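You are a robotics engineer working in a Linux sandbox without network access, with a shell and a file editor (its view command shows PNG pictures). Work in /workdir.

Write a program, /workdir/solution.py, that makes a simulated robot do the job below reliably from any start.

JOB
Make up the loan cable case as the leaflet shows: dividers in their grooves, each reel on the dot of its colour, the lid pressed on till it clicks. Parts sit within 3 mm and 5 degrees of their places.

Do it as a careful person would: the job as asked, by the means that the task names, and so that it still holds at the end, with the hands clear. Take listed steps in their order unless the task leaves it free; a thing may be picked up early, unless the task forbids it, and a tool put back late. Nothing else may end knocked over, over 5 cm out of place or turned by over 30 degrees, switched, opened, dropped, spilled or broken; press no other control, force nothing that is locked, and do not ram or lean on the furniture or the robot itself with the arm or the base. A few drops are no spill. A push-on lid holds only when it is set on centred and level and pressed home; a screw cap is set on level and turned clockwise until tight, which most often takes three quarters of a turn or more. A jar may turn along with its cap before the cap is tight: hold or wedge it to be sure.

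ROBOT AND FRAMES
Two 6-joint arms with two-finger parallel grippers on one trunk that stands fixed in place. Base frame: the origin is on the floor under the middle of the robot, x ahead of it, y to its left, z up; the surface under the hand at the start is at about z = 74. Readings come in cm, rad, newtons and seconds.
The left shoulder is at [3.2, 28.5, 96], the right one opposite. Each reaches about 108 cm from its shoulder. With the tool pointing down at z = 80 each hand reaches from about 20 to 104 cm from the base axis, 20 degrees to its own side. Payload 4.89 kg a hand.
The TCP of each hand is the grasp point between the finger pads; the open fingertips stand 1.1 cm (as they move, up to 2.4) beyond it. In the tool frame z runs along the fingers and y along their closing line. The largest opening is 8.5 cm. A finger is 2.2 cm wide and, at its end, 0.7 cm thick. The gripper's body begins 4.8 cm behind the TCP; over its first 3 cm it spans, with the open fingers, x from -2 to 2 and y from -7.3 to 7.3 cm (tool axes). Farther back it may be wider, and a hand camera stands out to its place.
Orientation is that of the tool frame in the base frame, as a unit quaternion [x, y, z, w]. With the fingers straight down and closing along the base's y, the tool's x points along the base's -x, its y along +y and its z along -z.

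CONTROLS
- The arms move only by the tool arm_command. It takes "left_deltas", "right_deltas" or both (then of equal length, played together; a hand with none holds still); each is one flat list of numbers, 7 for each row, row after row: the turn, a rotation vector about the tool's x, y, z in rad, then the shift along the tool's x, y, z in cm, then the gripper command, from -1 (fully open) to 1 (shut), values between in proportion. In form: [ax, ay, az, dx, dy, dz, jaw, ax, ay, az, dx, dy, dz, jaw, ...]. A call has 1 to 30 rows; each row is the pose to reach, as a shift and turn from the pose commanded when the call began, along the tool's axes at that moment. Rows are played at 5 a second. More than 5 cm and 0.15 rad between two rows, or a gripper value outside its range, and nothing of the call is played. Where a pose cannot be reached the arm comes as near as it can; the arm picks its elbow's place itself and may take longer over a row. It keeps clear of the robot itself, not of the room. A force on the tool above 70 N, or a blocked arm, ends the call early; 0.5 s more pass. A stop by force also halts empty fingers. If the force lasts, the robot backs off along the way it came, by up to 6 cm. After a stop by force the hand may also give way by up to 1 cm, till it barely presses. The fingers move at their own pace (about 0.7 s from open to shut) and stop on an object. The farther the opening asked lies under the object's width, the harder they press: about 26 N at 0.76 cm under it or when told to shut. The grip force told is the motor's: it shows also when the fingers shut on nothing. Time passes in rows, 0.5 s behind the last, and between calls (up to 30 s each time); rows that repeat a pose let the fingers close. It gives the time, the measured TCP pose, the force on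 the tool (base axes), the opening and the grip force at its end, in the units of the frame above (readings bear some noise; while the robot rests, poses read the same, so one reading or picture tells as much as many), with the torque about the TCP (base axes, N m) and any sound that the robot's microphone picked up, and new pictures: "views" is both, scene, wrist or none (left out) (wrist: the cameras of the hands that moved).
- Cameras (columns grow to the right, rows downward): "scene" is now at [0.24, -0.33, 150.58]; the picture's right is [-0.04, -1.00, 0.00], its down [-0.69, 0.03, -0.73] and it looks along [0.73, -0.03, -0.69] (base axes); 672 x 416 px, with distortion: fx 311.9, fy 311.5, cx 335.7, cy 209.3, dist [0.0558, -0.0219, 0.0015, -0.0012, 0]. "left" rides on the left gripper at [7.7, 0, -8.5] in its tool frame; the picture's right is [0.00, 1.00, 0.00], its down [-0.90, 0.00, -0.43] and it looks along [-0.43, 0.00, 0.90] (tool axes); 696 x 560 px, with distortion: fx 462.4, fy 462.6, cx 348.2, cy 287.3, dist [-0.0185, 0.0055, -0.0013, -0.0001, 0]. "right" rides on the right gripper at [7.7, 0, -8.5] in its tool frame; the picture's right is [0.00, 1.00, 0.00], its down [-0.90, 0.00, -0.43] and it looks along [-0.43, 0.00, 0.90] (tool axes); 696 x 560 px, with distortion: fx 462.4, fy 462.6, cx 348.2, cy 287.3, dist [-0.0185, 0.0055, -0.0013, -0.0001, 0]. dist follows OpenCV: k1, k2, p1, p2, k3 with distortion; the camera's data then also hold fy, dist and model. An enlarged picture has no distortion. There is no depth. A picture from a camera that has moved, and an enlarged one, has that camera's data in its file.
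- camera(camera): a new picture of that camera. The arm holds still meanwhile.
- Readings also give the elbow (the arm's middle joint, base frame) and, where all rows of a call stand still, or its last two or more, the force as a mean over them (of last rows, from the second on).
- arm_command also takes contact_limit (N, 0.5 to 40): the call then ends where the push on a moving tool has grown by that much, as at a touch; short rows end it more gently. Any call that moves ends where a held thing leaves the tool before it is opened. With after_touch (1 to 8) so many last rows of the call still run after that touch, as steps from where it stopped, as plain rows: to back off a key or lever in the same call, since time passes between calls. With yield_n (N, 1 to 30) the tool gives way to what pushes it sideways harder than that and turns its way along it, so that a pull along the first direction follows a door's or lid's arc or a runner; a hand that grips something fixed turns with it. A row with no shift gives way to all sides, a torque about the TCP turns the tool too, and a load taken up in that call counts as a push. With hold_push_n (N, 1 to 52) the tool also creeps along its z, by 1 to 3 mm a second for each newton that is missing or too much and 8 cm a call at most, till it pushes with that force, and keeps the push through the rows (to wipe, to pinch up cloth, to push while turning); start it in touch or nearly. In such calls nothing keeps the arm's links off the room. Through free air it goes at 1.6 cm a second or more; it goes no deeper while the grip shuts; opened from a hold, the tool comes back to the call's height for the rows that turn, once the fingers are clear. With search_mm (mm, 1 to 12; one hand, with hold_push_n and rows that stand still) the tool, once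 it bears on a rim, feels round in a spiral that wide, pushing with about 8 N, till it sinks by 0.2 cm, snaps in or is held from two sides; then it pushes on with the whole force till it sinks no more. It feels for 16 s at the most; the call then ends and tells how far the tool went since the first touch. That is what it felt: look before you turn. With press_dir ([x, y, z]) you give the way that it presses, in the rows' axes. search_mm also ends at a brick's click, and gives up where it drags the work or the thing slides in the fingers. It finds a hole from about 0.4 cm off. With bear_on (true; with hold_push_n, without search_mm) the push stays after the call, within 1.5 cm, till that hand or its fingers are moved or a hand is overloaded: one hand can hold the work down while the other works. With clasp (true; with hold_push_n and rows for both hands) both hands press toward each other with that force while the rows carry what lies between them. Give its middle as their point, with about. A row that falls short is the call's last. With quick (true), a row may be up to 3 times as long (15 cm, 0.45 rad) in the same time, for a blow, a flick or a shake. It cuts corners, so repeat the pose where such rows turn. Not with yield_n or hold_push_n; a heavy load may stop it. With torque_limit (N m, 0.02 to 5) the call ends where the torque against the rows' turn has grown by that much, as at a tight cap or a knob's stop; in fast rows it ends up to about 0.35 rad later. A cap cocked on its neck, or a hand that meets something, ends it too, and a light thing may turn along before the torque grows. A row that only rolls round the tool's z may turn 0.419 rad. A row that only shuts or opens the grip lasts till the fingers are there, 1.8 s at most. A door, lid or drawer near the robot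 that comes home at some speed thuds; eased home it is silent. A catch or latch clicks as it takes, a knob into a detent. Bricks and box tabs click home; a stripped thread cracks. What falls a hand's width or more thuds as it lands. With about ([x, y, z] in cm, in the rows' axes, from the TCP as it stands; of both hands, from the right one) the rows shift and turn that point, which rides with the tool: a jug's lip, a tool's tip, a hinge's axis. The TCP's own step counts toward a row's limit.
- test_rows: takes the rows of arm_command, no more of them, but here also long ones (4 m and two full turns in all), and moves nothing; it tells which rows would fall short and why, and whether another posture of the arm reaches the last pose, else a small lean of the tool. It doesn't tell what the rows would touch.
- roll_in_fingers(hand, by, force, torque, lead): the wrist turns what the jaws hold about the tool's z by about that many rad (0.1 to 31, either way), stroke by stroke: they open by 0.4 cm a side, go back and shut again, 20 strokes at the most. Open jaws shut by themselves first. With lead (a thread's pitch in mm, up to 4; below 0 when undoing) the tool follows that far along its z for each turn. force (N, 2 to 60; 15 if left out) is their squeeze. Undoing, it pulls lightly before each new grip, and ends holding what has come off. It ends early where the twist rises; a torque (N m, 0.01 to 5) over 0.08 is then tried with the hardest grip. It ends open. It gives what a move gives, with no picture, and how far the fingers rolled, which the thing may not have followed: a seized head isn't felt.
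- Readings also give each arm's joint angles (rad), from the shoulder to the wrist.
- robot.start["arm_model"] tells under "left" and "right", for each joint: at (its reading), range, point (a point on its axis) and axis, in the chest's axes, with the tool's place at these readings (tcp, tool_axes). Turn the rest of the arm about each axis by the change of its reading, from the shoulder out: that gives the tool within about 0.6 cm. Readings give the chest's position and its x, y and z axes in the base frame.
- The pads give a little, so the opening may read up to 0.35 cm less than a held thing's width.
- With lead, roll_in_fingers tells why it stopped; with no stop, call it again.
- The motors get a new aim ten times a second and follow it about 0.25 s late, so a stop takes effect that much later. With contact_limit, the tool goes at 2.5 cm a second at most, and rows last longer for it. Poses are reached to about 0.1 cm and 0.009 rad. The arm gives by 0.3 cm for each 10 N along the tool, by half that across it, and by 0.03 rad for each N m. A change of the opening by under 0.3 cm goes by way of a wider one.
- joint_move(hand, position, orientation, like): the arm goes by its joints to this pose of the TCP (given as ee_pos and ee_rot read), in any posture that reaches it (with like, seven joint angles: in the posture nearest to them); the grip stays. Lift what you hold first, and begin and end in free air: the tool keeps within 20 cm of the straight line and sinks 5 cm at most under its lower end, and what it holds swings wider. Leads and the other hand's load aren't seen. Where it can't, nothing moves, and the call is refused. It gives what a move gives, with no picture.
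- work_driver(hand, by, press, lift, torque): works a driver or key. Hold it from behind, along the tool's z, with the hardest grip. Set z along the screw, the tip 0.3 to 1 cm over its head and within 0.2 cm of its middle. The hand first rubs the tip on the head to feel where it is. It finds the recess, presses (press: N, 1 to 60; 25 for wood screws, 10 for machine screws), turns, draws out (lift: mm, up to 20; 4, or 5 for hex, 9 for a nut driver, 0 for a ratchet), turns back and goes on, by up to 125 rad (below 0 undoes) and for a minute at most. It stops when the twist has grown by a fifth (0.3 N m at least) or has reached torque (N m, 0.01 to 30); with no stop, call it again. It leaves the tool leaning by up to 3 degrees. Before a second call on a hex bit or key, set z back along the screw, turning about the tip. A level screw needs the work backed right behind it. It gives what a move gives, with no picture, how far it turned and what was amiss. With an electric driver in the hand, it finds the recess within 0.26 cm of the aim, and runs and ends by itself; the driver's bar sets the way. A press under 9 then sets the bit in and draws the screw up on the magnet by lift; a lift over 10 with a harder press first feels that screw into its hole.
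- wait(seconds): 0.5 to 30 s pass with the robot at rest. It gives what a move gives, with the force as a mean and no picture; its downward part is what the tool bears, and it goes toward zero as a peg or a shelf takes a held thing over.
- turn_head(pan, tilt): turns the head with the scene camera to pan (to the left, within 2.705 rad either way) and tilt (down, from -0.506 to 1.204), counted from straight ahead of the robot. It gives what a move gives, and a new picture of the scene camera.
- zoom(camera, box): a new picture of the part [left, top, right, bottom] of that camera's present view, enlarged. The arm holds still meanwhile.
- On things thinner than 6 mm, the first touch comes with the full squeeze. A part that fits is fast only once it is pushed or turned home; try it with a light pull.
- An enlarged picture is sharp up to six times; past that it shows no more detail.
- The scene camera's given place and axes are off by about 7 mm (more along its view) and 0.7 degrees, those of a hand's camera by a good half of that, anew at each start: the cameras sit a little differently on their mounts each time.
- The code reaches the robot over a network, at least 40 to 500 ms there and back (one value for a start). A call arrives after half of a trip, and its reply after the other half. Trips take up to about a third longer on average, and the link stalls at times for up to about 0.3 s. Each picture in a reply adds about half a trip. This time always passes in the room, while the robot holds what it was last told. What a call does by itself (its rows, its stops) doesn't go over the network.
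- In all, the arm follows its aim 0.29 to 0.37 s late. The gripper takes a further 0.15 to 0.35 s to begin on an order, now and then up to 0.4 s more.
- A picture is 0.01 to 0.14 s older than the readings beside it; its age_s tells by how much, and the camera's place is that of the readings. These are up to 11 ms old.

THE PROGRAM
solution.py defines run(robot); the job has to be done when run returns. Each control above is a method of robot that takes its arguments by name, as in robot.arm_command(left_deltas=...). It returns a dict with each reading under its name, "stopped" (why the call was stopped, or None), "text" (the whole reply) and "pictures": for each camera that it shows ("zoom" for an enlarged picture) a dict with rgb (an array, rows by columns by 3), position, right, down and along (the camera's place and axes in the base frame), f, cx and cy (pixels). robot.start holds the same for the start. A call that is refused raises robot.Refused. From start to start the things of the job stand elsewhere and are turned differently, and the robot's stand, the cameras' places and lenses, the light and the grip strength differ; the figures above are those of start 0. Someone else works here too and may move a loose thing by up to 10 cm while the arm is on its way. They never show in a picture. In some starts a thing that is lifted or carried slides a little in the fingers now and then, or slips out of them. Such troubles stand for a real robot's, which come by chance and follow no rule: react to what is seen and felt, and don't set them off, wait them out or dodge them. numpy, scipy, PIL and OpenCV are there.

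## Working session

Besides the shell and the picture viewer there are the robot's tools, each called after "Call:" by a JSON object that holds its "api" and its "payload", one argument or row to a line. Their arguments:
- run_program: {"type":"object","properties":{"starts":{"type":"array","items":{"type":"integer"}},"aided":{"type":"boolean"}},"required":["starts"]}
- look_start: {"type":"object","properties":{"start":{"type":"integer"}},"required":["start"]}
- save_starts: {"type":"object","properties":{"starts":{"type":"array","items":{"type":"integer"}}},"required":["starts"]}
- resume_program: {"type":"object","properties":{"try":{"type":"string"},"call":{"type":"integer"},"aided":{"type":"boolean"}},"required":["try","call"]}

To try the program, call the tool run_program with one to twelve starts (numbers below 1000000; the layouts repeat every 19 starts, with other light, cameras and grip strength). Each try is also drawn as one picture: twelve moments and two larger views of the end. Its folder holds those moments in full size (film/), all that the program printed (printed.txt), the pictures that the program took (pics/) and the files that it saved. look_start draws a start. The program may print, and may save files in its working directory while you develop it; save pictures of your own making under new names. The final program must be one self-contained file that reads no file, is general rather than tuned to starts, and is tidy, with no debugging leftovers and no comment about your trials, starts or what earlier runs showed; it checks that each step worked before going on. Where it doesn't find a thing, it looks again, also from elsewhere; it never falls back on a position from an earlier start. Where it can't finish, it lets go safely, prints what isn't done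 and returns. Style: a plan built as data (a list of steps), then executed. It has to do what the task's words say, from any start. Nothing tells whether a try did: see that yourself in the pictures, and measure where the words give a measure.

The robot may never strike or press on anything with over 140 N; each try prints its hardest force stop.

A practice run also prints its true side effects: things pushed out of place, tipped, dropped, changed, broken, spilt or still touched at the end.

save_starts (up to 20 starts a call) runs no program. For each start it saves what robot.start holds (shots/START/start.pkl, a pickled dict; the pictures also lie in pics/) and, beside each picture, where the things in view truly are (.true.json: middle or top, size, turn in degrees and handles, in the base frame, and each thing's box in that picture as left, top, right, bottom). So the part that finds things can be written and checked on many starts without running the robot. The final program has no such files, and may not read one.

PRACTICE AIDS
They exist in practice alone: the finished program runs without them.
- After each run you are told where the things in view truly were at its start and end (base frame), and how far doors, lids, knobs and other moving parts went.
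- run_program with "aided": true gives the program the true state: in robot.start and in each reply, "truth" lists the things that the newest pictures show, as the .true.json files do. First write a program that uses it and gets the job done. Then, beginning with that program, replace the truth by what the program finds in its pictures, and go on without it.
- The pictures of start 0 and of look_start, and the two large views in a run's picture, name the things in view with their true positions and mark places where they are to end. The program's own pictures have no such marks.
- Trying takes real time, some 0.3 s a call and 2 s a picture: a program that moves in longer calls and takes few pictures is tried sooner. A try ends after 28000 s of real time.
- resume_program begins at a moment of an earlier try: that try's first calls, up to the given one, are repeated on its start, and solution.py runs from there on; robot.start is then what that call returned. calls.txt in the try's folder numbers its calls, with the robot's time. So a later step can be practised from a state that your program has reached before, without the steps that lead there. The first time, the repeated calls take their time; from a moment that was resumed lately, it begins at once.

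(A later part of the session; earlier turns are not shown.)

```bash
cd /workdir/dev; sed -n 420,620p c_job.py; cat story.py; cat mk_resume.py; cat x_drop.py; cat z_dev.py
```

```text
        points = apply(part.local, part.shape.edges[0][::7])

        def suits(tool):
            camera = (inv(arm.aim) @ tool @ MOUNT)[:3, 3]
            return ((arm.hand.shape.cast(camera, points - camera)[0] < 1).mean() < 0.45
                    and watcher.apart(tool, moved(arm.aim, -5 * Z), 4))

        tools = self.viewpoints(watcher, part.middle - 1.5 * Z, headings, 52, 32)
        if not self.take_viewpoint(watcher, filter(suits, tools)):
            raise Mishap(f"the {part.name} cannot be seen from the side")

    def watch(self, arm):
        """Measure the case and the load with both cameras."""
        views = self.look(arm, arm.other)
        self.measure_load(arm, views)
        if not self.track(self.case, views):
            raise Mishap("the case is no longer where it was")

    def bring_down(self, arm, seat):
        """Lower the load into its seat, checking on the way; when it catches, lift it and line it up again."""
        part = arm.load

        def tool_at(height):
            return moved(self.case.pose @ seat @ inv(part.local), height * Z)

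        def level_with(height):
            return moved(arm.aim, (tool_at(height)[2, 3] - arm.hand.pose[2, 3]) * Z)

        def gets_to(height):
            arm.feel(level_with(height - 0.5 * (height == part.kind.stages[-1])), 5)
            if not part.kind.stands:
                self.watch(arm)
            NOTE("stage", part, height, inv(moved(self.case.pose @ seat, height * Z)) @ part.pose)  # DEV
            return part.off(moved(self.case.pose @ seat, height * Z)) < 1

        hover = part.rim + part.kind.hover
        self.travel(arm, tool_at(hover))
        self.post_watcher(arm)
        for _ in range(3):
            self.watch(arm)
            if not close(arm.aim, tool_at(hover), 2.5, 8):
                raise Mishap(f"the {part.name} has shifted in the fingers")
            arm.settle_at(tool_at(part.rim + 0.45))
            if all(map(gets_to, part.kind.stages)):
                return arm.slide(level_with(part.kind.stages[-1]))
            print(f"The {part.name} caught on its way in; lifting it again.")
            arm.slide(level_with(hover))
        raise Mishap(f"the {part.name} does not go in")

    def press_home(self, arm):
        """Press the lid down step by step till it clicks."""
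        start, clicked = arm.aim, False
        while not clicked and arm.force[2] < 40 and start[2, 3] - arm.aim[2, 3] < 3:
            arm.play([moved(arm.aim, -0.25 * Z)] * 2, pressing=True)
            clicked = "snap" in arm.text or "click" in arm.text
        self.closed = clicked
        arm.slide(moved(arm.aim, (arm.hand.pose[2, 3] - arm.aim[2, 3]) * Z), 0.5)
        if not clicked:
            raise Mishap("the lid does not click")

    def put_down(self, arm, above):
        """Set the load down under a tool pose that is `LIFT` above its resting place."""
        self.travel(arm, above)
        arm.feel(moved(above, -(LIFT + 0.6) * Z), 4)
        self.release(arm)

    def pass_over(self, arm, taken, meeting):
        part, taker = arm.load, arm.other
        self.travel(arm, meeting @ inv(part.local))
        self.travel(taker, withdrawn(meeting @ taken.tool, 8), taken.opening, margin=1)
        self.measure_load(arm, self.look(arm, taker))
        part.misses.append(taken.entry)
        self.grip(taker, part, taken)
        part.misses.pop()
        arm.load, taker.source = None, self.lay_by(taker)
        arm.set_fingers(min(arm.grasp.width + 1.3, FULL_OPENING))
        arm.slide(withdrawn(arm.aim, 8))
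        self.park(arm)

    def carry_on(self, arm):
        """Take the load one stage nearer to its seat. Tells whether it has been seen to be in it."""
        part = arm.load
        seat = self.seat_for(arm, part, arm.grasp)
        if seat is not None:
            self.bring_down(arm, seat)
            if part.kind is LID_KIND:
                self.press_home(arm)
            self.release(arm, self.case)
            return self.closed or self.confirm([part], self.look(arm, arm.other)) == []
        if (rest := self.rest_for(arm, part, arm.grasp)) is not None:
            self.put_down(arm, moved(rest @ inv(part.local), LIFT * Z))
        elif meeting := self.meeting_for(arm, part, arm.grasp):
            self.pass_over(arm, *meeting)
        else:
            self.put_down(arm, arm.source)
        return False

    def confirm(self, parts, views):
        """Those of the parts that need a closer look, since these views do not show them well within their seats."""
        if not self.track(self.case, views):
            return parts
        return [part for part in parts
                if not (part.host is self.case and self.track(part, views) and self.seated(part, 0.72))]

    def fit_in(self, name):
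        """Bring a part from wherever it is into its seat, and see that it is there."""
        part = self.parts[name]
        for _ in range(10):
            holder = next((arm for arm in self.arms if arm.load), None)
            if holder:
                load = holder.load
                if self.carry_on(holder) and load is part:
                    return
                continue
            if not (self.closed and part.kind is LID_KIND):
                self.find(part)
            if self.seated(part):
                return part.ride(self.case)
            if choice := self.choose_grasp(part):
                self.pick(part, *choice)
            else:
                self.drag_free(part)
        raise Mishap(f"the {name} does not stay in its seat")

    def check_reels(self):
        """Look into the case before it is closed, and put right any reel that has been pushed off its dot."""
        reels = [part for part in self.parts.values() if part.kind is REEL_KIND]
        for part in self.confirm(reels, self.look_at(self.case.middle, 27)):
            self.fit_in(part.name)

    def recover(self):
        """After a mishap, note what has slipped out, take a load back to where it came from and look for the case."""
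        self.look()
        for arm in (arm for arm in self.arms if arm.load):
            arm.setbacks += 1
            if self.closed or not arm.holds():
                self.release(arm)
                continue
            arm.slide(moved(arm.aim, max(arm.source[2, 3] - arm.aim[2, 3], 0) * Z))
            if arm.setbacks > 2:
                self.put_down(arm, arm.source)
            else:
                self.travel(arm, arm.source)
            self.find(self.case)

    def perform(self, step):
        for attempt in range(16):
            try:
                if attempt:
                    self.recover()
                return step.action(self, *step.arguments)
            except (Mishap, self.robot.Refused) as mishap:
                print(f"Trying again: {mishap}.")
        raise Unfinished(f"too many mishaps while trying to {step.words}")

    def stand_clear(self):
        """Set down whatever is still held and take both hands away."""
        for arm in sorted(self.arms, key=lambda arm: not arm.load) * 2:
            try:
                if arm.load and (self.closed or not arm.holds()):
                    self.release(arm)
                elif arm.load:
                    self.put_down(arm, arm.source)
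                self.park(arm)
            except (Mishap, self.robot.Refused) as mishap:
                print(f"While standing clear: {mishap}.")


# ---------------------------------------------------------------- the plan

Step = namedtuple("Step", "words action arguments")

PLAN = [
    Step("find the case and the parts", Job.survey, ()),
    *(Step(f"put the {name} into its grooves", Job.fit_in, (name,))
      for name in ("long divider", "first short divider", "second short divider")),
    *(Step(f"put the {colour} reel on its dot", Job.fit_in, (f"{colour} reel",)) for colour in DOTS),
    Step("check that the reels are still on their dots", Job.check_reels, ()),
    Step("press the lid on till it clicks", Job.fit_in, ("lid",)),
]


def run(robot):
    job, remaining = Job(robot), list(PLAN)
    try:
        while remaining:
            job.perform(remaining[0])
            print(f"Done: {remaining.pop(0).words}.")
    except Exception as reason:
        NOTE("stop", _tb.format_exc())  # DEV
        print(f"Stopping: {reason}.")
    job.stand_clear()
    for step in remaining:
        print(f"Not done: {step.words}.")
# story.py RUNGLOB : mishaps of runs in short
import sys,glob,re
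for d in sorted(glob.glob('/workdir/runs/'+sys.argv[1])):
    out=[]
    for l in open(d+'/out.txt'):
        t=l.split()[0].split('.')[0] if l.split() else ''
        l=l.strip()
        if 'INJECT' in l: out.append('\n   '+t+' DROP '+l.split('INJECT ')[1].replace(' divider','').replace(' reel',''))
        elif '>> ' in l and 'Done' not in l and 'Not done' not in l:
            m=l.split('>> ')[1].replace('Trying again: ','')
            if 'could not follow' in m or 'left the tool' in m: m='~'
            out.append('['+(t+' ' if m!='~' else '')+re.sub(r'\b[Tt]he ','',m)[:70]+']')
        elif 'LOCATE' in l and float(t)>90 and 'tilt' in l and out and float(l.split('/')[-1])>5: out.append('tilt'+l.split('/')[-1])
        elif 'LOCATE' in l and 'False' in l and float(t)>90: out.append('miss')
        elif 'Traceback' in l and 'stop' not in l: out.append('TRACEBACK')
    print('==',d.split('/')[-1],' '.join(out))
# mk_resume.py RUN:CALL:FIRST[:LAST] ... -> x_resume.py (beliefs of those runs at those calls)
import sys,pickle,numpy as np,re
states={}
for a in sys.argv[1:]:
    run,call,first,*last=a.split(':')
    t=[float(l.split()[0]) for l in open(f'/workdir/runs/{run}/out.txt') if f'play#{call} ' in l][0]
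    d=pickle.load(open('/workdir/runs/'+run+'/recs.pkl','rb')); poses={}
    for r in d['recs']:
        if r['time']>t: break
        for th in r['others']+r['members']:
            if th['pose'] is not None: poses[th['name']]=th['pose']
        if r['merit']: poses[r['members'][0]['name']]=r['result'][0] if r['kind']=='measure' else r['result']['pose']
    r=next((r for r in d['recs'] if r['time']>t),None)
    if r:
        for th in r['others']+r['members']:
            if th['pose'] is not None: poses[th['name']]=th['pose']
    cams={}
    for i in sorted(d['views']):
        v=d['views'][i]; side=int(not np.allclose(v['carrier'],v['hands'][0][1]))
        cams[side]=((np.linalg.inv(v['carrier'])@v['pose']).tolist(),np.array(v['balance']).tolist())
    states[t]=({k:np.round(v,6).tolist() for k,v in poses.items()},cams,int(first),int(last[0]) if last else int(first))
open('x_resume.py','w').write(f'''
_STATES={states}
_ALL=list(PLAN); _run0=run
def run(robot):
    poses, cams, first, last = _STATES[min(_STATES, key=lambda t: abs(t - robot.start['time']))]
    def _restore(job):
        for i, arm in enumerate(job.arms):
            arm.mount, arm.balance = map(np.array, cams[i]); arm.opening = min(arm.width, 8.5)
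        job.case.pose, job.stand.pose = np.array(poses['case']), np.array(poses['stand'])
        for name, part in job.parts.items():
            if name in poses:
                part.pose = np.array(poses[name])
                if job.seated(part): part.ride(job.case)
                elif part.host and clearance([part], [job.stand]) > 0.3: part.ride(None)
        _S['job'] = job
    PLAN[:] = [Step('restore', _restore, ())] + _ALL[first:last + 1]
    _run0(robot)
''')

import random as _random
_D = dict(carry=None, at=None, rng=None, n={})
_P = {'divider': 0.5, 'reel': 0.3, 'lid': 0.7}
def _inject(name, k):
    job = _S['job']
    if name != 'arm_command' or not job: return k
    _D['rng'] = rng = _D['rng'] or _random.Random(int(abs(job.arms[0].hand.pose[:3, 3].sum()) * 1e4))
    for arm in job.arms:
        key, part = f'{arm.side}_deltas', arm.load
        if key not in k or not part or arm.opening or job.closed or 'contact_limit' in k: continue
        seat = (job.case.pose @ part.seats[0])[:2, 3]
        if _D['carry'] is not arm.source or _D.get('part') is not part:
            _D['carry'], _D['part'] = arm.source, part
            far = norm(part.middle[:2] - seat)
            first = part.name not in _D['n']; _D['n'][part.name] = 1
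            _D['at'] = (rng.uniform(1, far) if rng.random() < 0.4 else rng.uniform(0.5, 13)) if first and rng.random() < _P[part.name.split()[-1]] else None
        if _D['at'] is None: continue
        rows = np.array(k[key]).reshape(-1, 7)
        d = norm((arm.aim @ nudge(rows[:, [3, 4, 5, 0, 1, 2]]) @ part.local)[:, :2, 3] - seat, axis=1)
        if (d < _D['at']).any():
            r = int(np.argmax(d < _D['at'])); rows = np.vstack([rows[:r + 1]] + [rows[r]] * 6)[:30]
            rows[r:r + 4, 6] = max(-1, 1 - 2 * (arm.width + 2.5) / 8.5)
            _log('INJECT', part.name, 'row', r, 'dist %.1f' % d[r]); _D['at'] = None
            return dict(k, **{key: [float(x) for x in rows.ravel()]})
    return k
_print = print
def print(*a):
    _log('>>', *a)
    if str(a[0]).startswith(('Stop', 'While')): _bi.print('%.0f' % _S['time'], *a)


# ======================= development harness =======================
import pickle as _pickle, time as _time, traceback as _tb, builtins as _bi
np.set_printoptions(precision=2, suppress=True, linewidth=220)
_out = open('out.txt', 'w')
_S = dict(time=0, truth=[], calls=0, pics=0, job=None, views={}, recs=[], depth=0)
def _log(*a): _bi.print('%6.1f' % _S['time'], *a, file=_out, flush=True)
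def print(*a):
    _log('>>', *a)
    if not str(a[0]).startswith('Done'): _bi.print('%.0f' % _S['time'], *a)
def _key(name): return {'case': 'loan cable case', 'stand': 'divider stand', 'lid': 'clear case lid'}.get(name, name.replace(' reel', ' cable reel').replace('first ', '').replace('second ', ''))
def _truth(thing):
    key = _key(thing.name)
    ts = [t for t in _S['truth'] if t['name'] == key]
    if not ts: return ''
    t = min(ts, key=lambda t: norm(thing.middle - t['centre']))
    yaw = wrap(bearing(thing.pose[:, 0]) - t['yaw'])
    if 'reel' not in key: yaw = wrap(2 * yaw) / 2
    return 'err %s yaw %.1f tilt %.1f/%s' % (thing.middle - t['centre'], yaw, angle(thing.pose[:3, 2], Z), t['tilt'])
def NOTE(tag, *a):
    if tag == 'measure':
        _S['last'] = (a[0].pose,) + a[1:]
        _log('  measure#%d' % len(_S['recs']), a[0].name, 'sup %.2f n %d share %.2f bal %.1f' % a[1:], a[0].middle, _truth(a[0]))
    elif tag == 'play':
        arm = a[0]; e = inv(arm.aim) @ arm.hand.pose; y, l = yaw_and_lean(arm.hand.pose)
        _log('    play#%d' % _S['calls'], arm.side[0], a[1], a[2] or '', arm.hand.pose[:3, 3], 'yaw %.0f' % y, np.degrees(l[:2]).round(0), 'e', arm.hand.pose[:3, 3] - arm.aim[:3, 3], '%.1f' % gap(e, SAME)[1], 'w', arm.width, 'F', arm.force, (a[3] or '')[:75], [l[:200] for l in arm.text.split('\n') if 'heard' in l or 'reach' in l or 'clear' in l and 'truth' not in l] or '')
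    elif tag == 'stage':
        _log('  STAGE', a[0].name, a[1], a[2][:3, 3], np.degrees(rotvec(a[2])))
    else:
        _log(' ', tag, *[x.name if isinstance(x, Thing) else x for x in a])
def _th(t): return dict(name=t.name, pose=t.pose if t.known else None, upright=t.upright)
def _record(kind, members, views, others, **more):
    return dict(kind=kind, members=[_th(t) for t in members], others=[_th(t) for t in others], views=[v.id for v in views], truth=_S['truth'], time=_S['time'], **more)
_look, _locate, _measure, _search = Scene.look, Scene.locate, measure, search
def _look2(self, *arms):
    _S['job'] = self
    views = _look(self, *arms)
    for i, v in enumerate(views):
        v.id = _S['pics'] - len(views) + i
        _S['views'][v.id] = dict(f=v.focal[0], fy=v.focal[1], cx=v.middle[0], cy=v.middle[1], dist=v.lens, carrier=v.carrier, pose=v.pose, balance=v.balance, hands=[(round(a.width, 1), a.hand.pose) for a in self.arms])
    return views
def measure(members, views, others, freedom=None, pivot=None):
    rec = _record('measure', members, views, others, freedom=freedom, pivot=pivot)
    merit = _measure(members, views, others, freedom, pivot)
    _S['recs'].append(dict(rec, merit=merit, result=_S['last']))
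    return merit
def search(members, views, others):
    rec = _record('search', members, views, others)
    ok = _search(members, views, others)
    _log('  SEARCH#%d' % len(_S['recs']), members[0].name, ok, rec['views'])
    _S['recs'].append(dict(rec, merit=ok, result=_th(members[0])))
    return ok
def _locate2(self, thing, views):
    ok = _locate(self, thing, views)
    _log('  LOCATE', thing.name, ok, _truth(thing) if ok else '')
    return ok
Scene.look, Scene.locate = _look2, _locate2
class _Spy:
    def __init__(self, robot): self._r = robot; self.start = robot.start; self.Refused = robot.Refused
    def __getattr__(self, name):
        def call(**k):
            k = _inject(name, k)
            try: r = getattr(self._r, name)(**k)
            except self.Refused as e: _log('REFUSED', name, e); raise
            _S['calls'] += 1; _S['pics'] += name == 'camera'; _S['time'] = r.get('time', _S['time'])
            if name == 'camera' and 'truth' in r:
                names = {t['name'] for t in r['truth']}
                _S['truth'] = [t for t in _S['truth'] if t['name'] not in names] + r['truth']
            return r
        return call
def _inject(name, k): return k
_run = run
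def run(robot):
    t0 = _time.process_time()
    try: _run(_Spy(robot))
    except Exception: _log(_tb.format_exc()); _bi.print(_tb.format_exc()[-900:])
    _pickle.dump(dict(views=_S['views'], recs=_S['recs']), open('recs.pkl', 'wb'))
    _bi.print('END t=%.0f calls=%d pics=%d cpu=%.0f' % (_S['time'], _S['calls'], _S['pics'], _time.process_time() - t0))
```

```bash
cd /workdir/dev; sed -n 1,420p a_core.py
```

```text
"""Make up the loan cable case: dividers into their grooves, reels onto their dots, lid pressed on.

Lengths are in cm, angles in degrees unless they are rotation vectors, poses are 4x4 matrices.
Every thing is modelled by boxes and cylinders. It is found by trying many poses against the
colours in the hand cameras' pictures, and then measured by fitting the model's edges to them.
"""
from collections import namedtuple
from functools import cache, cached_property
from itertools import islice, product

import cv2
import numpy as np
from numpy.linalg import inv, norm
from scipy.ndimage import gaussian_filter1d
from scipy.spatial.distance import cdist
from scipy.spatial.transform import Rotation

# ---------------------------------------------------------------- poses

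X, Y, Z = np.eye(3)


def pose(at=(0, 0, 0), axes=np.eye(3)):
    matrix = np.eye(4)
    matrix[:3, :3], matrix[:3, 3] = axes, at
    return matrix


def turn(axis, degrees):
    return pose(axes=Rotation.from_rotvec(np.radians(degrees) * np.asarray(axis, float)).as_matrix())


def rotvec(matrix):
    return Rotation.from_matrix(matrix[:3, :3]).as_rotvec()


def nudge(steps):
    """The pose, or poses, of a shift (first three numbers) and a rotation vector (last three)."""
    matrices = np.tile(np.eye(4), steps.shape[:-1] + (1, 1))
    matrices[..., :3, :3], matrices[..., :3, 3] = Rotation.from_rotvec(steps[..., 3:]).as_matrix(), steps[..., :3]
    return matrices


def moved(matrix, by):
    return pose(by) @ matrix


def apply(matrix, points):
    return points @ matrix[:3, :3].T + matrix[:3, 3]


def unit(vectors):
    return vectors / np.maximum(norm(vectors, axis=-1, keepdims=True), 1e-9)


def wrap(degrees):
    return (degrees + 180) % 360 - 180


def bearing(vector):
    return np.degrees(np.arctan2(vector[1], vector[0]))


def angle(a, b):
    return np.degrees(np.arccos(np.clip(a @ b, -1, 1)))


def gap(a, b):
    """Distance and angle between two poses."""
    return norm(a[:3, 3] - b[:3, 3]), np.degrees(norm(rotvec(inv(a) @ b)))


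def close(a, b, distance, degrees):
    return all(np.less_equal(gap(a, b), (distance, degrees)))


# ---------------------------------------------------------------- shapes

TABLE, NEAR_EDGE, TABLE_HALF = 74.0, 58.0, 66.0
CASE_HALF, CASE_HEIGHT, WALL, FLOOR, PITCH = np.array([10.11, 6.8]), 3.6, 0.26, 0.4, 6.66
DIVIDER_HEIGHT, DIVIDER_THICKNESS, LONG, SHORT = 2.6, 0.3, 19.5, 12.9
REEL_RADIUS, REEL_BODY, REEL_HEIGHT, HUB_RADIUS = 2.88, 1.7, 2.9, 0.8
LID_TOP, LID_SEAT, HANDLE_HALF = 0.95, 2.9, (3.5, 0.6)
DOTS = {"white": (1, 1), "green": (0, 1), "yellow": (-1, 1), "red": (1, -1), "orange": (0, -1), "blue": (-1, -1)}
SAME, REVERSED = np.eye(4), turn(Z, 180)

Piece = namedtuple("Piece", "round centre half paint")
Patches = namedtuple("Patches", "points normals areas paints")


def box(x, y, z, paint):
    """A box; each extent is a (from, to) pair or a half width about zero."""
    spans = np.array([sorted(s) if np.ndim(s) else (-s, s) for s in (x, y, z)], float)
    return Piece(False, spans.mean(1), np.diff(spans)[:, 0] / 2, paint)


def disc(radius, z, paint, at=(0, 0)):
    return Piece(True, np.array([*at, np.mean(z)]), np.array([radius, radius, (z[1] - z[0]) / 2]), paint)


class Shape:
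    """A rigid set of painted boxes and upright cylinders.

    `hues` are the paints by which it is found and `traced` those whose outlines are measured. It looks nearly
    the same after its `twins` turns, a fit may miss its pose by its `doubts`, and it lies flat in its `rests`.
    """

    def __init__(self, pieces, hues=(), traced=(), twins=(SAME,), doubts=(SAME,), rests=(SAME,)):
        self.pieces, self.hues, self.traced = pieces, hues, traced
        self.twins, self.doubts, self.rests = twins, doubts, rests
        self.round, self.centre, self.half, self.paint = map(np.array, zip(*pieces))
        self.low, self.high = (self.centre - self.half).min(0), (self.centre + self.half).max(0)
        self.middle, self.radius = (self.low + self.high) / 2, norm(self.high - self.low) / 2
        self.corners = np.array(list(product(*zip(self.low, self.high))))

    def cast(self, origin, rays):
        """Depth and paint of the first piece along each ray."""
        start, rays = origin - self.centre, np.where(abs(rays) < 1e-9, 1e-9, rays)
        enter, leave = -np.inf, np.inf
        for k in range(3):
            middle, reach = -start[:, k] / rays[:, k, None], self.half[:, k] / abs(rays[:, k, None])
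            enter, leave = np.maximum(enter, middle - reach), np.minimum(leave, middle + reach)
        if self.round.any():
            flat, start, radius = rays[:, :2], start[self.round, :2], self.half[self.round, 0]
            a = (flat ** 2).sum(1, keepdims=True)
            middle = -flat @ start.T / a
            square = middle ** 2 - ((start ** 2).sum(1) - radius ** 2) / a
            reach = np.where(square > 0, np.sqrt(abs(square)), -1)
            enter[:, self.round] = np.maximum(enter[:, self.round], middle - reach)
            leave[:, self.round] = np.minimum(leave[:, self.round], middle + reach)
        enter[(enter > leave) | (enter < 0)] = np.inf
        return enter.min(1), self.paint[enter.argmin(1)]

    def distances(self, points):
        """Distance of each point from each piece; below zero inside it."""
        offset = points[:, None] - self.centre
        excess = abs(offset) - self.half
        excess[:, self.round, 0] = norm(offset[:, self.round, :2], axis=2) - self.half[self.round, 0]
        excess[:, self.round, 1] = -np.inf
        return norm(np.maximum(excess, 0), axis=2) + np.minimum(excess.max(2), 0)

    def wires(self, spacing, paints):
        """Points along the edges of the pieces with these paints, with their tangents and paints."""
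        found = []
        for piece in (piece for piece in self.pieces if piece.paint in paints):
            levels = (1,) if piece.half[2] < 0.03 else (-1, 1)
            if piece.round:
                count = max(20, int(2 * np.pi * piece.half[0] / spacing))
                for level, a in product(levels, np.linspace(0, 2 * np.pi, count, endpoint=False)):
                    found.append((piece.centre + piece.half * (np.cos(a), np.sin(a), level),
                                  (-np.sin(a), np.cos(a), 0), piece.paint))
                continue
            for along in range(len(levels) + 1):
                count = int(np.ceil(2 * piece.half[along] / spacing))
                spots = [(-1, 1), (-1, 1), levels]
                spots[along] = (np.arange(count) + 0.5) * 2 / count - 1
                found += [(piece.centre + piece.half * s, np.eye(3)[along], piece.paint) for s in product(*spots)]
        return tuple(map(np.array, zip(*found)))

    @cached_property
    def edges(self):
        return self.wires(0.3 if self.radius > 5 else 0.2, self.traced)

    @cached_property
    def skin(self):
        """Points that stand for the shape when it is tested against others."""
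        return self.wires(0.4, self.paint)[0]

    @cached_property
    def patches(self):
        """Small patches of the surface in the shape's hues."""
        points = np.random.default_rng(0).uniform(self.low - 0.1, self.high + 0.1, (40000, 3))
        points = points[abs(self.distances(points).min(1) - 0.05) < 0.05]
        paints = self.paint[self.distances(points).argmin(1)]
        area = np.prod(self.high - self.low + 0.2) / 40000 / 0.1
        found = []
        for paint in self.hues:
            some = points[paints == paint][:max(12, 140 // len(self.hues))]
            slopes = [self.distances(some + d).min(1) - self.distances(some - d).min(1) for d in np.eye(3) * 1e-3]
            found.append((some, unit(np.transpose(slopes)),
                          np.full(len(some), area * (paints == paint).sum() / len(some)), np.full(len(some), paint)))
        return Patches(*map(np.concatenate, zip(*found)))


def frame(half, width, z, paint):
    """Four bars round a rectangle."""
    return ([box((s * half[0], s * (half[0] - width)), half[1], z, paint) for s in (-1, 1)]
            + [box(half[0] - width, (s * half[1], s * (half[1] - width)), z, paint) for s in (-1, 1)])


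def cell(colour):
    return np.array(DOTS[colour]) * (PITCH, PITCH / 2)


def case_shape():
    pieces = frame(CASE_HALF, WALL, (0, CASE_HEIGHT - 0.01), "wall")
    pieces += frame(CASE_HALF, WALL, (CASE_HEIGHT - 0.01, CASE_HEIGHT), "rim")
    pieces.append(box(*(CASE_HALF - WALL), (0, FLOOR), "grey"))
    for end, side in product((-1, 1), (-1, 1)):
        rib, depth = side * np.array([0.19, 0.4]), end * (CASE_HALF - WALL - [[0], [0.32]])
        pieces.append(box(depth[:, 0], rib, (FLOOR, 3), "wall"))
        pieces += [box(rib + x, depth[:, 1], (FLOOR, 3), "wall") for x in (-PITCH / 2, PITCH / 2)]
    for colour in DOTS:
        pieces += [disc(1.34, (FLOOR, FLOOR + 0.02), "outline", cell(colour)),
                   disc(1.2, (FLOOR, FLOOR + 0.03), colour, cell(colour))]
    return Shape(pieces, ("grey", *DOTS), ("rim", "outline"), (SAME, REVERSED))


def divider_shape(length, notches, notched_edge):
    """A plate along x with z up and its origin in the middle, notched from the top (1) or bottom (-1)."""
    cuts = [-length / 2, *(x + s * 0.22 for x in notches for s in (-1, 1)), length / 2]
    y, z = DIVIDER_THICKNESS / 2, DIVIDER_HEIGHT / 2
    pieces = [box(span, y, z, "olive") for span in zip(cuts[::2], cuts[1::2])]
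    pieces += [box((x - 0.22, x + 0.22), y, (0, -notched_edge * z), "olive") for x in notches]
    rolls = [turn(X, side + roll) for side in (0, 180) for roll in range(-45, 46, 15)]
    return Shape(pieces, ("olive",), ("olive",), (SAME, turn(X, 180)), rolls,
                 [moved(turn(X, roll), y * Z) for roll in (90, -90)])


def reel_shape(colour):
    """A coil round a hub, with both plugs on top pointing along -x."""
    pieces = [disc(REEL_RADIUS, (0, 0.25), "dark"), disc(2.8, (0.25, 0.55), "dark"), disc(2.85, (0.55, 1.34), colour),
              disc(2.11, (1.33, 1.34), colour), disc(2.11, (0.55, 1.35), "dark"),
              disc(HUB_RADIUS, (1.35, REEL_HEIGHT), "dark"), box((1.2, 2.4), 1.6, (1.35, 1.55), "vague")]
    for y in ((0.91, 1.97), (-0.94, -1.81)):
        pieces += [box((-0.38, 1.2), y, (1.58, 1.67), colour), box((-1.2, -0.38), y, (1.58, 1.65), "metal")]
    leans = [moved(turn(axis, 12), Z) @ pose(-Z) for axis in (X, -X, Y, -Y)]
    return Shape(pieces, (colour, "dark"), (colour,), [turn(Z, spin) for spin in range(0, 360, 15)], [SAME, *leans])


CASE = case_shape()
LONG_DIVIDER = divider_shape(LONG, (-PITCH / 2, PITCH / 2), 1)
SHORT_DIVIDER = divider_shape(SHORT, (0,), -1)
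LID = Shape([*frame((10.49, 7.17), 0.33, (0.05, 0.75), "clear"), box(10.16, 6.84, (0.05, 0.75), "glass"),
             box(3.45, 0.65, (1.15, 2.5), "olive")], ("clear", "olive"), ("clear", "olive"))
STAND = Shape([box(6, 6, (0, 1.2), "wood")]
              + [box(6, (y + s * 0.25, y + s * 0.9), (1.2, 2), "wood") for y in (-4.5, 0, 4.5) for s in (-1, 1)],
              ("wood",), ("wood",), [turn(Z, spin) for spin in range(0, 360, 90)])


def tip_length(opening):
    """How far the fingertips stand beyond the TCP."""
    return float(np.interp(opening, (0, 2, 3, 4.3, 6.4, 7.5, 8.5), (2.4, 2.38, 2.32, 2.2, 1.8, 1.5, 1.1)))


@cache
def hand_shape(opening):
    tip, inner = tip_length(opening), opening / 2
    pieces = [box(3.8, 4.4, (-16, -7), "vague"), disc(5.5, (-30, -16), "vague"),
              box((3.8, 10), 2.5, (-12, -8.8), "vague")]
    for s in (-1, 1):
        pieces += [box(1.1, (s * inner, s * (inner + 0.7)), (tip - 3.8, tip), "vague"),
                   box(1.1, (s * (inner + 0.7), s * (inner + 1.3)), (tip - 3.8, tip - 1.3), "vague"),
                   box(1.6, (s * (inner + 0.1), s * (inner + 2.4)), (tip - 6, tip - 3.8), "vague"),
                   box(2, (s * 0.6, s * (inner / 3 + 5.9)), (-9, tip - 6), "vague")]
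    return Shape(pieces)


class Thing:
    """A shape and where it is believed to be. A thing with a host rides with that host."""

    def __init__(self, name, shape, at=None, upright=False):
        self.name, self.shape, self.local, self.upright, self.host = name, shape, at, upright, None

    @property
    def pose(self):
        return self.local if self.host is None else self.host.pose @ self.local

    @pose.setter
    def pose(self, matrix):
        self.local = matrix if self.host is None else inv(self.host.pose) @ matrix

    @property
    def known(self):
        return self.local is not None and (self.host is None or self.host.known)

    @property
    def middle(self):
        return apply(self.pose, self.shape.middle)

    def ride(self, host):
        matrix, self.host = self.pose, host
        self.pose = matrix

    def at(self, matrix):
        """The same thing, imagined at another pose."""
        return Thing(self.name, self.shape, matrix)

    def heights(self):
        return apply(self.pose, self.shape.skin)[:, 2]


def clearance(movers, obstacles, limit=1.0):
    """The least distance between two groups of things, if it is under the limit."""
    least = limit
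    for a, b in product(movers, obstacles):
        if norm(a.middle - b.middle) < a.shape.radius + b.shape.radius + limit:
            for p, q in ((a, b), (b, a)):
                points = apply(inv(q.pose) @ p.pose, p.shape.skin)
                points = points[((points > q.shape.low - least) & (points < q.shape.high + least)).all(1)]
                least = q.shape.distances(points).min(initial=least)
    return least


# ---------------------------------------------------------------- pictures

TABLE_TINT = np.array([1.105, 1.0, 0.89])
# paint: windows of hue (degrees), saturation and brightness, from the logarithms of the colour ratios
PALETTE = {
    "red": ((-20, 24), (0.4, 9), (-1.8, 9)),
    "orange": ((32, 69), (0.72, 9), (-0.75, 9)),
    "yellow": ((72, 94), (0.8, 9), (-1.2, 9)),
    "green": ((130, 170), (0.5, 9), (-1.8, 9)),
    "blue": ((205, 262), (0.33, 9), (-1.8, 9)),
    "olive": ((80, 140), (0.16, 0.8), (-1.9, 0.6)),
    "wood": ((36, 72), (0.33, 1.3), (-2.2, 0.9)),
    "white": (None, (-9, 0.11), (0.25, 9)),
    "grey": (None, (-9, 0.1), (-0.7, 9)),
    "clear": (None, (-9, 0.1), (0, 9)),
    "dark": (None, (-9, 0.35), (-9, -0.25)),
}
# paints that tell less than others, since much else looks like them
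FAINT = {"grey": 0.08, "dark": 0.3, "clear": 0.25, "wood": 0.5}
PALE = ("white", "grey", "clear", "rim", "wall")
# what a paint may look like in shadow, on a part that is in the hand or in the case
SHADED = {"white": "grey", "olive": "dark"}
# paints that are told from their surroundings by being brighter (1) or darker (-1)
CONTRAST = {"rim": 1, "clear": 1, "white": 1, "outline": -1}


def window(values, span, softness):
    return np.clip(np.minimum(values - span[0], span[1] - values) / softness + 0.5, 0, 1)


def lattice(low, high, step):
    """Pixels on a square grid, row after row."""
    u, v = np.meshgrid(*(np.arange(a, b, step) for a, b in zip(low, high)))
    return np.stack([u, v], -1)


class View:
    """One picture with its camera, which sits at `mount` on a `carrier` pose. `hands` may hide things in it."""

    def __init__(self, picture, carrier, mount, hands, balance=None):
        self.rgb = picture["rgb"].astype(np.float32)
        self.size = np.array(self.rgb.shape[1::-1])
        self.focal = np.array([picture["f"], picture["fy"]])
        self.middle = np.array([picture["cx"], picture["cy"]])
        self.lens = picture["dist"]
        self.carrier, self.pose, self.hands, self.masks = carrier, carrier @ mount, hands, {}
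        self.balance = self.table_colour() / TABLE_TINT if balance is None else balance

    def distort(self, x, y):
        k1, k2, p1, p2, k3 = self.lens
        r = np.minimum(x * x + y * y, 2)
        gain = 1 + r * (k1 + r * (k2 + r * k3)) + 2 * (p1 * y + p2 * x)
        return np.stack([x * gain + p2 * r, y * gain + p1 * r], -1)

    def pixels(self, local):
        """Pixels of points that are given in the camera's own frame."""
        depth = np.maximum(local[..., 2], 0.5)
        return self.distort(*np.clip([local[..., 0] / depth, local[..., 1] / depth], -3, 3)) * self.focal + self.middle

    def project(self, points):
        return self.pixels(apply(inv(self.pose), points))

    def rays(self, pixels):
        """Directions through pixels, scaled to one unit of depth."""
        xy = wanted = (pixels - self.middle) / self.focal
        for _ in range(2):
            xy = xy + wanted - self.distort(*xy.T)
        return np.column_stack([xy, np.ones(len(xy))]) @ self.pose[:3, :3].T

    def at_height(self, pixels, height):
        rays = self.rays(pixels)
        return self.pose[:3, 3] + rays * ((height - self.pose[2, 3]) / np.minimum(rays[:, 2], -1e-3))[:, None]

    def inside(self, pixels, margin=1):
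        return ((pixels > margin) & (pixels < self.size - 1 - margin)).all(-1)

    def cast(self, pixels, things):
        """Depth, paint and index of the first of these things, or of the hands, behind each pixel."""
        rays = self.rays(pixels)
        depth, paint, index = np.full(len(rays), np.inf), np.full(len(rays), "", "U8"), np.full(len(rays), -1)
        directions = unit(rays)
        for i, thing in enumerate(things + self.hands):
            sight, back = thing.middle - self.pose[:3, 3], inv(thing.pose)
            near = np.flatnonzero(sight @ sight - (directions @ sight) ** 2 < thing.shape.radius ** 2)
            if len(near):
                hit, painted = thing.shape.cast(apply(back, self.pose[:3, 3]), rays[near] @ back[:3, :3].T)
                first = hit < depth[near]
                depth[near[first]], paint[near[first]], index[near[first]] = hit[first], painted[first], i
        return depth, paint, index

    def table_colour(self):
        pixels = self.project(np.array(list(product(np.arange(66, 100), np.arange(-45, 45), [TABLE]))))
        u, v = pixels[self.inside(pixels)].astype(int).T
        colours = self.rgb[v, u]
        warm = colours[:, 0] / (colours[:, 2] + 1)
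        colours = colours[(colours.mean(1) > 0.6 * np.median(colours)) & (warm > np.percentile(warm, 25))]
        return np.median(colours, 0) + 3

    @cached_property
    def colour(self):
        """Hue, saturation and brightness of every pixel, relative to the table."""
        red, green, blue = cv2.split(np.log((cv2.GaussianBlur(self.rgb, (0, 0), 0.8) + 3) / self.balance))
        hue = (np.degrees(np.arctan2(green - blue, red - green)) + 60) % 360 - 60
        return hue, np.hypot(red - green, green - blue), np.maximum(np.maximum(red, green), blue)

    def mask(self, paint):
        """How well each pixel matches a paint, from 0 to 1."""
        if paint not in self.masks:
            (hue, saturation, brightness), (hues, saturations, brightnesses) = self.colour, PALETTE[paint]
            match = window(saturation, saturations, 0.07) * window(brightness, brightnesses, 0.2)
            self.masks[paint] = (match * window(hue, hues, 8) if hues else match).astype(np.float32)
        return self.masks[paint]


# ---------------------------------------------------------------- measuring by edges
```

```bash
cd /workdir/dev; sed -n 420,790p a_core.py
```

```text
Marks = namedtuple("Marks", "points pixels normals weights")
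Fit = namedtuple("Fit", "support count")


def visible_edges(view, members, others):
    """Points of the members' outlines that this view should show: place, pixel, outward normal and paint."""
    found = []
    for i, member in enumerate(members):
        points, tangents, paints = member.shape.edges
        points, tangents = apply(member.pose, points), tangents @ member.pose[:3, :3].T
        pixels = view.project(points)
        along = unit(view.project(points + 0.01 * tangents) - pixels)
        seen = view.inside(pixels, 5)
        points, pixels, paints, normals = points[seen], pixels[seen], paints[seen], along[seen, ::-1] * (1, -1)
        depth = apply(inv(view.pose), points)[:, 2]
        own, background = [], []
        for sign in (-1, 1):
            hit, paint, index = view.cast(pixels + sign * 1.5 * normals, members + others)
            own.append((paint == paints) & (index == i) & (abs(hit - depth) < 1))
            background.append((paint != paints) & (hit > depth - 0.4) & (paint != "vague")
                              & ((paints != "clear") | (index < 0)))
        forward, backward = own[0] & background[1], own[1] & background[0]
        normals[backward] *= -1
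        keep = forward | backward
        found.append((points[keep], pixels[keep], normals[keep], paints[keep]))
    return tuple(map(np.concatenate, zip(*found)))


def find_marks(view, members, others, reach):
    """For each expected outline point, the matching edge in the picture within `reach` cm."""
    points, pixels, normals, paints = visible_edges(view, members, others)
    if not len(points):
        return Marks(points, pixels, normals, np.zeros(0))
    span = np.maximum(reach * view.focal[0] / norm(points - view.pose[:3, 3], axis=1), 2.5)
    steps = np.arange(-np.ceil(span.max()) - 3, np.ceil(span.max()) + 3.1, 0.5)
    spots = pixels[:, None] + normals[:, None] * steps[:, None]
    beside = normals[:, None, ::-1] * (1, -1)

    def profile(image, rows):
        maps = [(spots[rows] + k * beside[rows]).astype(np.float32) for k in (-1, 0, 1)]
        return sum(cv2.remap(image, m, None, cv2.INTER_LINEAR, borderMode=cv2.BORDER_REPLICATE) for m in maps) / 3

    slope = gaussian_filter1d(profile(view.rgb, slice(None)) / view.balance, 1.4, axis=1, order=1) * 2
    strength = np.zeros(slope.shape[:2])
    for paint in set(paints):
        rows = paints == paint
        if paint in CONTRAST:
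            strength[rows] = np.maximum(-CONTRAST[paint] * slope[rows].mean(2), 0)
        else:
            drop = -gaussian_filter1d(profile(view.mask(paint), rows), 4, axis=1, order=1) * 10
            strength[rows] = norm(slope[rows], axis=2) * np.clip(2 * drop - 0.4, 0, 1)
    peak = (strength >= np.roll(strength, 1, 1)) & (strength > np.roll(strength, -1, 1))
    score = np.sqrt(strength) * peak * np.maximum(1 - (steps / span[:, None]) ** 2, 0)
    rows, best = np.arange(len(points)), np.clip(score.argmax(1), 1, len(steps) - 2)
    before, top, after = (strength[rows, best + k] for k in (-1, 0, 1))
    offset = steps[best] + 0.25 * np.clip((after - before) / np.maximum(2 * top - before - after, 1e-6), -1, 1)
    weights = np.clip(top / 0.025 - 0.3, 0, 1) * (score[rows, best] > 0)
    return Marks(points, pixels + normals * offset[:, None], normals, weights)


def misfit(view, marks, change, camera):
    """How far each mark lies from its outline point, in pixels, once that has moved by `change`."""
    return ((view.pixels(apply(inv(camera) @ change, marks.points)) - marks.pixels) * marks.normals).sum(1)


def solve(residuals, weights, prior, freedom, scale):
    """Robust least squares for a small step; `prior` and `freedom` say where it is expected."""
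    step = np.zeros(len(freedom))
    base = residuals(step)
    jacobian = np.column_stack([(residuals(d) - base) / 1e-4 for d in np.eye(len(step)) * 1e-4])
    for _ in range(8):
        # Neighbouring edge points share their errors, so each counts as a fraction of a reading.
        trust = 0.25 * weights / (1 + ((base + jacobian @ step) / scale) ** 2) ** 2
        normal = jacobian.T @ (jacobian * trust[:, None]) + np.diag(freedom ** -2.0)
        step = np.linalg.solve(normal, prior / freedom ** 2 - jacobian.T @ (trust * base))
    return step


def spread(shift, degrees, upright=False):
    """Expected errors of a pose along and about its own axes. An upright thing neither rises nor leans."""
    errors = np.r_[np.full(3, shift), np.full(3, np.radians(degrees))]
    return errors * (1, 1, 1e-5, 1e-5, 1e-5, 1) if upright else errors


def fit(members, views, others, freedom=None, pivot=None):
    """Move the first member, with those that ride on it, till their edges lie on the pictures' edges.

    `freedom` tells how far it may be off along and about the axes of `pivot`, by default its own.
    """
    thing, start = members[0], members[0].pose
    freedom = spread(0.6, 6, thing.upright) if freedom is None else freedom
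    pivot, total = start if pivot is None else pivot, np.zeros(6)
    for reach in (0.6, 0.35, 0.2, 0.12):
        marks, back = [find_marks(view, members, others, reach) for view in views], start @ inv(thing.pose)
        weights = np.concatenate([m.weights for m in marks])
        if weights.sum() < 8:
            return Fit(0, 0)

        def residuals(step):
            change = pivot @ nudge(total + step) @ inv(pivot) @ back
            return np.concatenate([misfit(view, m, change, view.pose) for view, m in zip(views, marks)])

        step = solve(residuals, weights, -total, freedom, 1 + 14 * reach)
        left, total = abs(residuals(step)), total + step
        thing.pose = pivot @ nudge(total) @ inv(pivot) @ start
    slack = 0.13 if thing.upright else 0.09
    allowed = [slack * view.focal[0] / norm(m.points - view.pose[:3, 3], axis=1) for view, m in zip(views, marks)]
    agreeing = weights @ (left < np.maximum(1.5, np.concatenate(allowed)))
    return Fit(agreeing / len(weights), agreeing)


def calibrate(views, mount, case):
    """Find how a camera really sits on its hand, from views of the case out of several directions."""
    start, freedom = mount, np.r_[spread(0.5, 0.8), spread(3, 10, upright=True)]
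    for reach in (0.9, 0.7, 0.4, 0.2, 0.12, 0.12):
        marks, now = [find_marks(view, [case], [], reach) for view in views], case.pose
        weights = np.concatenate([m.weights for m in marks])

        def residuals(step):
            seat, change = mount @ nudge(step[:6]), now @ nudge(step[6:]) @ inv(now)
            return np.concatenate([misfit(view, m, change, view.carrier @ seat) for view, m in zip(views, marks)])

        back = inv(mount) @ start
        step = solve(residuals, weights, np.r_[back[:3, 3], rotvec(back), np.zeros(6)], freedom, 1 + 14 * reach)
        agreeing = weights * (abs(residuals(step)) < 1.5)
        mount, case.pose = mount @ nudge(step[:6]), now @ nudge(step[6:])
        for view in views:
            view.pose = view.carrier @ mount
    shares = np.split(agreeing, np.cumsum([len(m.weights) for m in marks])[:-1])
    return mount, min(share.sum() / max(len(share), 1) for share in shares)


# ---------------------------------------------------------------- finding by colour

RANDOM = np.random.default_rng(0)
COARSE = 3


def likeness(members, views, others):
    """How well the pixels that the members should cover match their paints: the share, and their area in cm²."""
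    matched = covered = 0.0
    corners = np.vstack([apply(member.pose, member.shape.corners) for member in members])
    for view in views:
        outline = view.project(corners)
        low, high = np.clip([outline.min(0), outline.max(0)], 0, view.size - 1).astype(int)
        step = int(np.sqrt(np.prod(high - low) / (500 * members[0].shape.radius))) + 1
        pixels = lattice(low, high, step).reshape(-1, 2)
        depth, paints, index = view.cast(pixels, members + others)
        for paint in {hue for member in members for hue in member.shape.hues}:
            mine = (paints == paint) & (index < len(members))
            areas = (step * depth[mine] / view.focal[0]) ** 2 * FAINT.get(paint, 1)
            looks = {paint, SHADED.get(paint, paint) if members[0].host else paint}
            matched += areas @ np.max([view.mask(look)[pixels[mine, 1], pixels[mine, 0]] for look in looks], 0)
            covered += areas.sum()
    return matched / max(covered, 1), covered


def likely_twins(members, views, others):
    """Of the poses in which the first member looks nearly the same, the best match and its best distinct rival."""
    thing, start = members[0], members[0].pose

    def share(twin):
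        thing.pose = twin
        return likeness(members, views, others)[0]

    best, *rest = sorted(start @ np.array(thing.shape.twins), key=share, reverse=True)
    thing.pose = start
    return [best] + [twin for twin in rest if gap(best, twin)[1] > 60][:1]


def group_patches(members):
    """The members' patches in the frame of the first one, without those that riders cover."""
    found, placed = [], [members[0].at(SAME)] + [rider.at(rider.local) for rider in members[1:]]
    for member in placed:
        points, normals, areas, paints = member.shape.patches
        keep = (normals @ member.pose[2, :3] > -0.5) | (not members[0].upright)
        for other in (other for other in placed if other is not member):
            keep &= other.shape.distances(apply(inv(other.pose) @ member.pose, points)).min(1) > 0.1
        found.append((apply(member.pose, points[keep]), normals[keep] @ member.pose[:3, :3].T,
                      areas[keep] * [FAINT.get(paint, 1) for paint in paints[keep]], paints[keep]))
    return Patches(*map(np.concatenate, zip(*found)))


class Evidence:
    """What a view says for and against each paint, on a coarse grid, given the things already known.

    White looks like the case itself, so it counts there only when a part is sought `in_case`.
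    """

    def __init__(self, view, paints, others, in_case):
        grid = lattice((1, 1), view.size, COARSE)
        self.view, self.grid = view, grid
        self.depth, known, _ = (a.reshape(grid.shape[:2]) for a in view.cast(grid.reshape(-1, 2), others))
        self.gains = np.array([self.gain(paint, known, in_case) for paint in paints])

    def votes(self, paint):
        return cv2.blur(2 * self.view.mask(paint) - 1, (COARSE, COARSE))[1::COARSE, 1::COARSE]

    def gain(self, paint, known, in_case):
        gain = self.votes(paint)
        explained = cv2.dilate(np.uint8(np.isin(known, PALE if paint in PALE else paint)), np.ones((3, 3))) > 0
        gain[explained] = np.minimum(gain[explained], 0)
        if paint in ("white", "clear", "dark"):
            # A broad pale or dark area is paper or floor, not a part.
            span = int(8 * self.view.focal[0] / (self.view.pose[2, 3] - TABLE) / COARSE)
            broad = np.uint8(cv2.blur(np.maximum(gain, 0), (span, span)) > 0.5)
            gain[(cv2.dilate(broad, np.ones((span // 3, span // 3))) > 0) & (gain > 0)] = 0
        if paint == "white" and in_case:
            gain[explained] = np.maximum(np.minimum(self.votes("grey"), 0.3), 0.8 * self.votes(paint))[explained]
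        return gain

    def score(self, poses, patches, kinds):
        poses = inv(self.view.pose) @ poses
        turns = poses[:, :3, :3].transpose(0, 2, 1)
        points = patches.points @ turns + poses[:, None, :3, 3]
        facing = -np.einsum("ijk,ijk->ij", patches.normals @ turns, points)
        pixels, depth = self.view.pixels(points), np.maximum(points[..., 2], 3)
        u, v = np.moveaxis(np.clip(pixels / COARSE, 0, np.array(self.depth.shape[::-1]) - 1).astype(int), -1, 0)
        seen = self.view.inside(pixels) & (facing > 0) & (depth < self.depth[v, u] + 0.3)
        scale = (self.view.pose[2, 3] - TABLE) ** 2
        return (self.gains[kinds, v, u] * seen * facing / depth ** 3) @ patches.areas * scale


def first_guesses(evidence, patches, kinds, thing):
    """Poses that each put some patch behind some pixel of that patch's paint."""
    guesses = []
    for e in evidence:
        fringes = [(gain > 0.25) & (cv2.erode(gain, np.ones((7, 7))) < 0) for gain in e.gains]
        usable = np.any(fringes, (1, 2))[kinds] & ~np.isin(patches.paints, ("grey", "clear", "dark"))
        if not usable.any():
            continue
        chosen = RANDOM.choice(np.flatnonzero(usable), 1500 if thing.upright else 3000)
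        pixels = np.zeros((len(chosen), 2))
        for kind in set(kinds[chosen]):
            pixels[kinds[chosen] == kind] = RANDOM.choice(e.grid[fringes[kind]], (kinds[chosen] == kind).sum())
        tumbled, raised = (RANDOM.random((2, len(chosen))) < 0.5) & (not thing.upright)
        angles = RANDOM.uniform(-180, 180, (len(chosen), 3)) * np.where(tumbled[:, None], (1, 0.08, 1), (1, 0, 0))
        poses = np.tile(SAME, (len(chosen), 1, 1))
        poses[:, :3, :3] = Rotation.from_euler("ZYX", angles, degrees=True).as_matrix()
        offsets = np.einsum("ijk,ik->ij", poses[:, :3, :3], patches.points[chosen])
        lowest = (poses[:, 2, :3] @ thing.shape.corners.T).min(1)
        heights = TABLE + offsets[:, 2] - lowest + raised * RANDOM.uniform(-0.5, 4, len(chosen))
        poses[:, :3, 3] = e.view.at_height(pixels, heights) - offsets
        guesses.append(poses)
    return np.concatenate(guesses) if guesses else np.zeros((0, 4, 4))


def fittest(poses, scores, count):
    """The best of these poses, no more than half of them from any one place."""
    chosen = []
    for i in np.argsort(-scores)[:800]:
        if len(chosen) < count and 2 * (norm(poses[chosen, :2, 3] - poses[i, :2, 3], axis=1) < 6).sum() < count:
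            chosen.append(i)
    return poses[chosen]


def leaders(poses, scores, share):
    """The distinct poses that score more than this share of the best, the best first."""
    found = []
    for i in np.argsort(scores)[::-1]:
        if scores[i] > max(share * max(scores), 0) and not any(close(poses[i], other, 0.7, 12) for other in found):
            found.append(poses[i])
    return found


def candidates(members, views, others, in_case=False):
    """The few poses of the first member that best explain the pictures' colours, by climbing from many guesses."""
    thing, patches = members[0], group_patches(members)
    paints, kinds = np.unique(patches.paints, return_inverse=True)
    evidence = [Evidence(view, paints, others, in_case) for view in views]

    def score(poses):
        ahead, aside, height = (poses[:, :3, :3] @ thing.shape.middle + poses[:, :3, 3] - (NEAR_EDGE, 0, TABLE)).T
        chunks = np.array_split(poses, len(poses) // 300 + 1)
        total = np.concatenate([sum(e.score(chunk, patches, kinds) for e in evidence) for chunk in chunks])
        on_table = (ahead > 0) & (abs(aside) < TABLE_HALF) & (height > -0.3) & (height < 8)
        return np.where(on_table, total * (1 - 0.04 * height), -np.inf)

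    poses = first_guesses(evidence, patches, kinds, thing)
    if not len(poses):
        return []
    scores, centre = score(poses), pose(thing.shape.middle)
    for keep, size in zip(np.geomspace(72, 8, 16).astype(int), np.geomspace(1, 0.15, 16)):
        poses = fittest(poses, scores, keep)
        steps = RANDOM.normal(size=(len(poses), 30, 6)) * (RANDOM.random((len(poses), 30, 6)) < 0.6)
        steps[:, 0] = 0
        extent = thing.shape.high - thing.shape.low
        levers = np.sqrt(extent @ extent - extent ** 2) / 2
        steps *= size * spread(1, np.degrees(1), thing.upright) / np.r_[1, 1, 1, levers]
        brood = poses[:, None] @ centre @ nudge(steps.reshape(-1, 6)).reshape(-1, 30, 4, 4) @ inv(centre)
        marks = score(brood.reshape(-1, 4, 4)).reshape(-1, 30)
        poses, scores = brood[np.arange(len(brood)), marks.argmax(1)], marks.max(1)
    return leaders(poses, scores, 0.5)


def borne(thing, others):
    """Whether a thing neither sinks into the table nor floats."""
    height = thing.heights().min() - TABLE
    return height > -0.5 and (height < 0.6 or clearance([thing], others, 0.7) < 0.7)


def measure(members, views, others, freedom=None, pivot=None):
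    """Fit the first member to the pictures near where it is believed to be. Gives its merit, 0 if it is not there."""
    thing, start = members[0], members[0].pose
    support, count = fit(members, views, others, freedom, pivot)
    share, area = likeness(members, views, others)
    NOTE("measure", thing, support, count, share, area)  # DEV
    if count > 40 and support > 0.55 and support + share > 1.3 and (thing.host or borne(thing, others)):
        return area * share * support ** 2
    thing.pose = start
    return 0


def best_of(guesses, members, views, others, freedom=None, pivot=None):
    """Measure the first member near each guess and keep the best. Tells whether one was good."""
    thing, start, found = members[0], members[0].local, []
    for thing.pose in guesses:
        found.append((measure(members, views, others, freedom, pivot), thing.local))
    merit, best = max(found, key=lambda pair: pair[0], default=(0, None))
    thing.local = best if merit else start
    return merit > 0


def rough_fits(guesses, members, views, others):
    """The best few poses near these guesses, which may have taken the thing for one of its twins."""
    thing, start, poses, scores = members[0], members[0].local, [], []
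    for thing.pose in guesses:
        if fit(members, views, others).support > 0.3:
            for thing.pose in likely_twins(members, views, others):
                scores.append(np.prod(fit(members, views, others)))
                poses.append(thing.pose)
    thing.local = start
    return leaders(poses, scores, 0.6)[:3]


def level(members, views, others):
    """What seems to lie flat on the table, or on the case's floor, does so exactly."""
    thing, found = members[0], members[0].pose
    floor = TABLE + FLOOR * any((abs(apply(inv(other.pose), thing.middle)[:2]) < CASE_HALF).all()
                                for other in others if other.shape is CASE)
    for rest in thing.shape.rests:
        base = found @ inv(rest)
        if angle(base[:3, 2], Z) < 20 and abs(base[2, 3] - floor) < 0.4:
            merit = measure(members, views, others)
            base = moved(turn(Z, bearing(base[:, 0])), (*base[:2, 3], floor))
            thing.pose = base @ rest
            if measure(members, views, others, spread(0.3, 3, upright=True), base) <= 0.85 * merit:
                thing.pose = found


def search(members, views, others):
    """Look for the first member where it was, and anywhere else in the pictures. Tells whether it was found."""
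    thing = members[0]
    guesses = ([thing.pose] if thing.known else []) + candidates(members, views, others)
    if thing.known and "white" in thing.shape.hues:
        guesses += candidates(members, views, others, in_case=True)
    rough = rough_fits(guesses, members, views, others)
    found = best_of([near @ doubt for near in rough for doubt in thing.shape.doubts], members, views, others)
    if found and not thing.upright:
        level(members, views, others)
    return found
```

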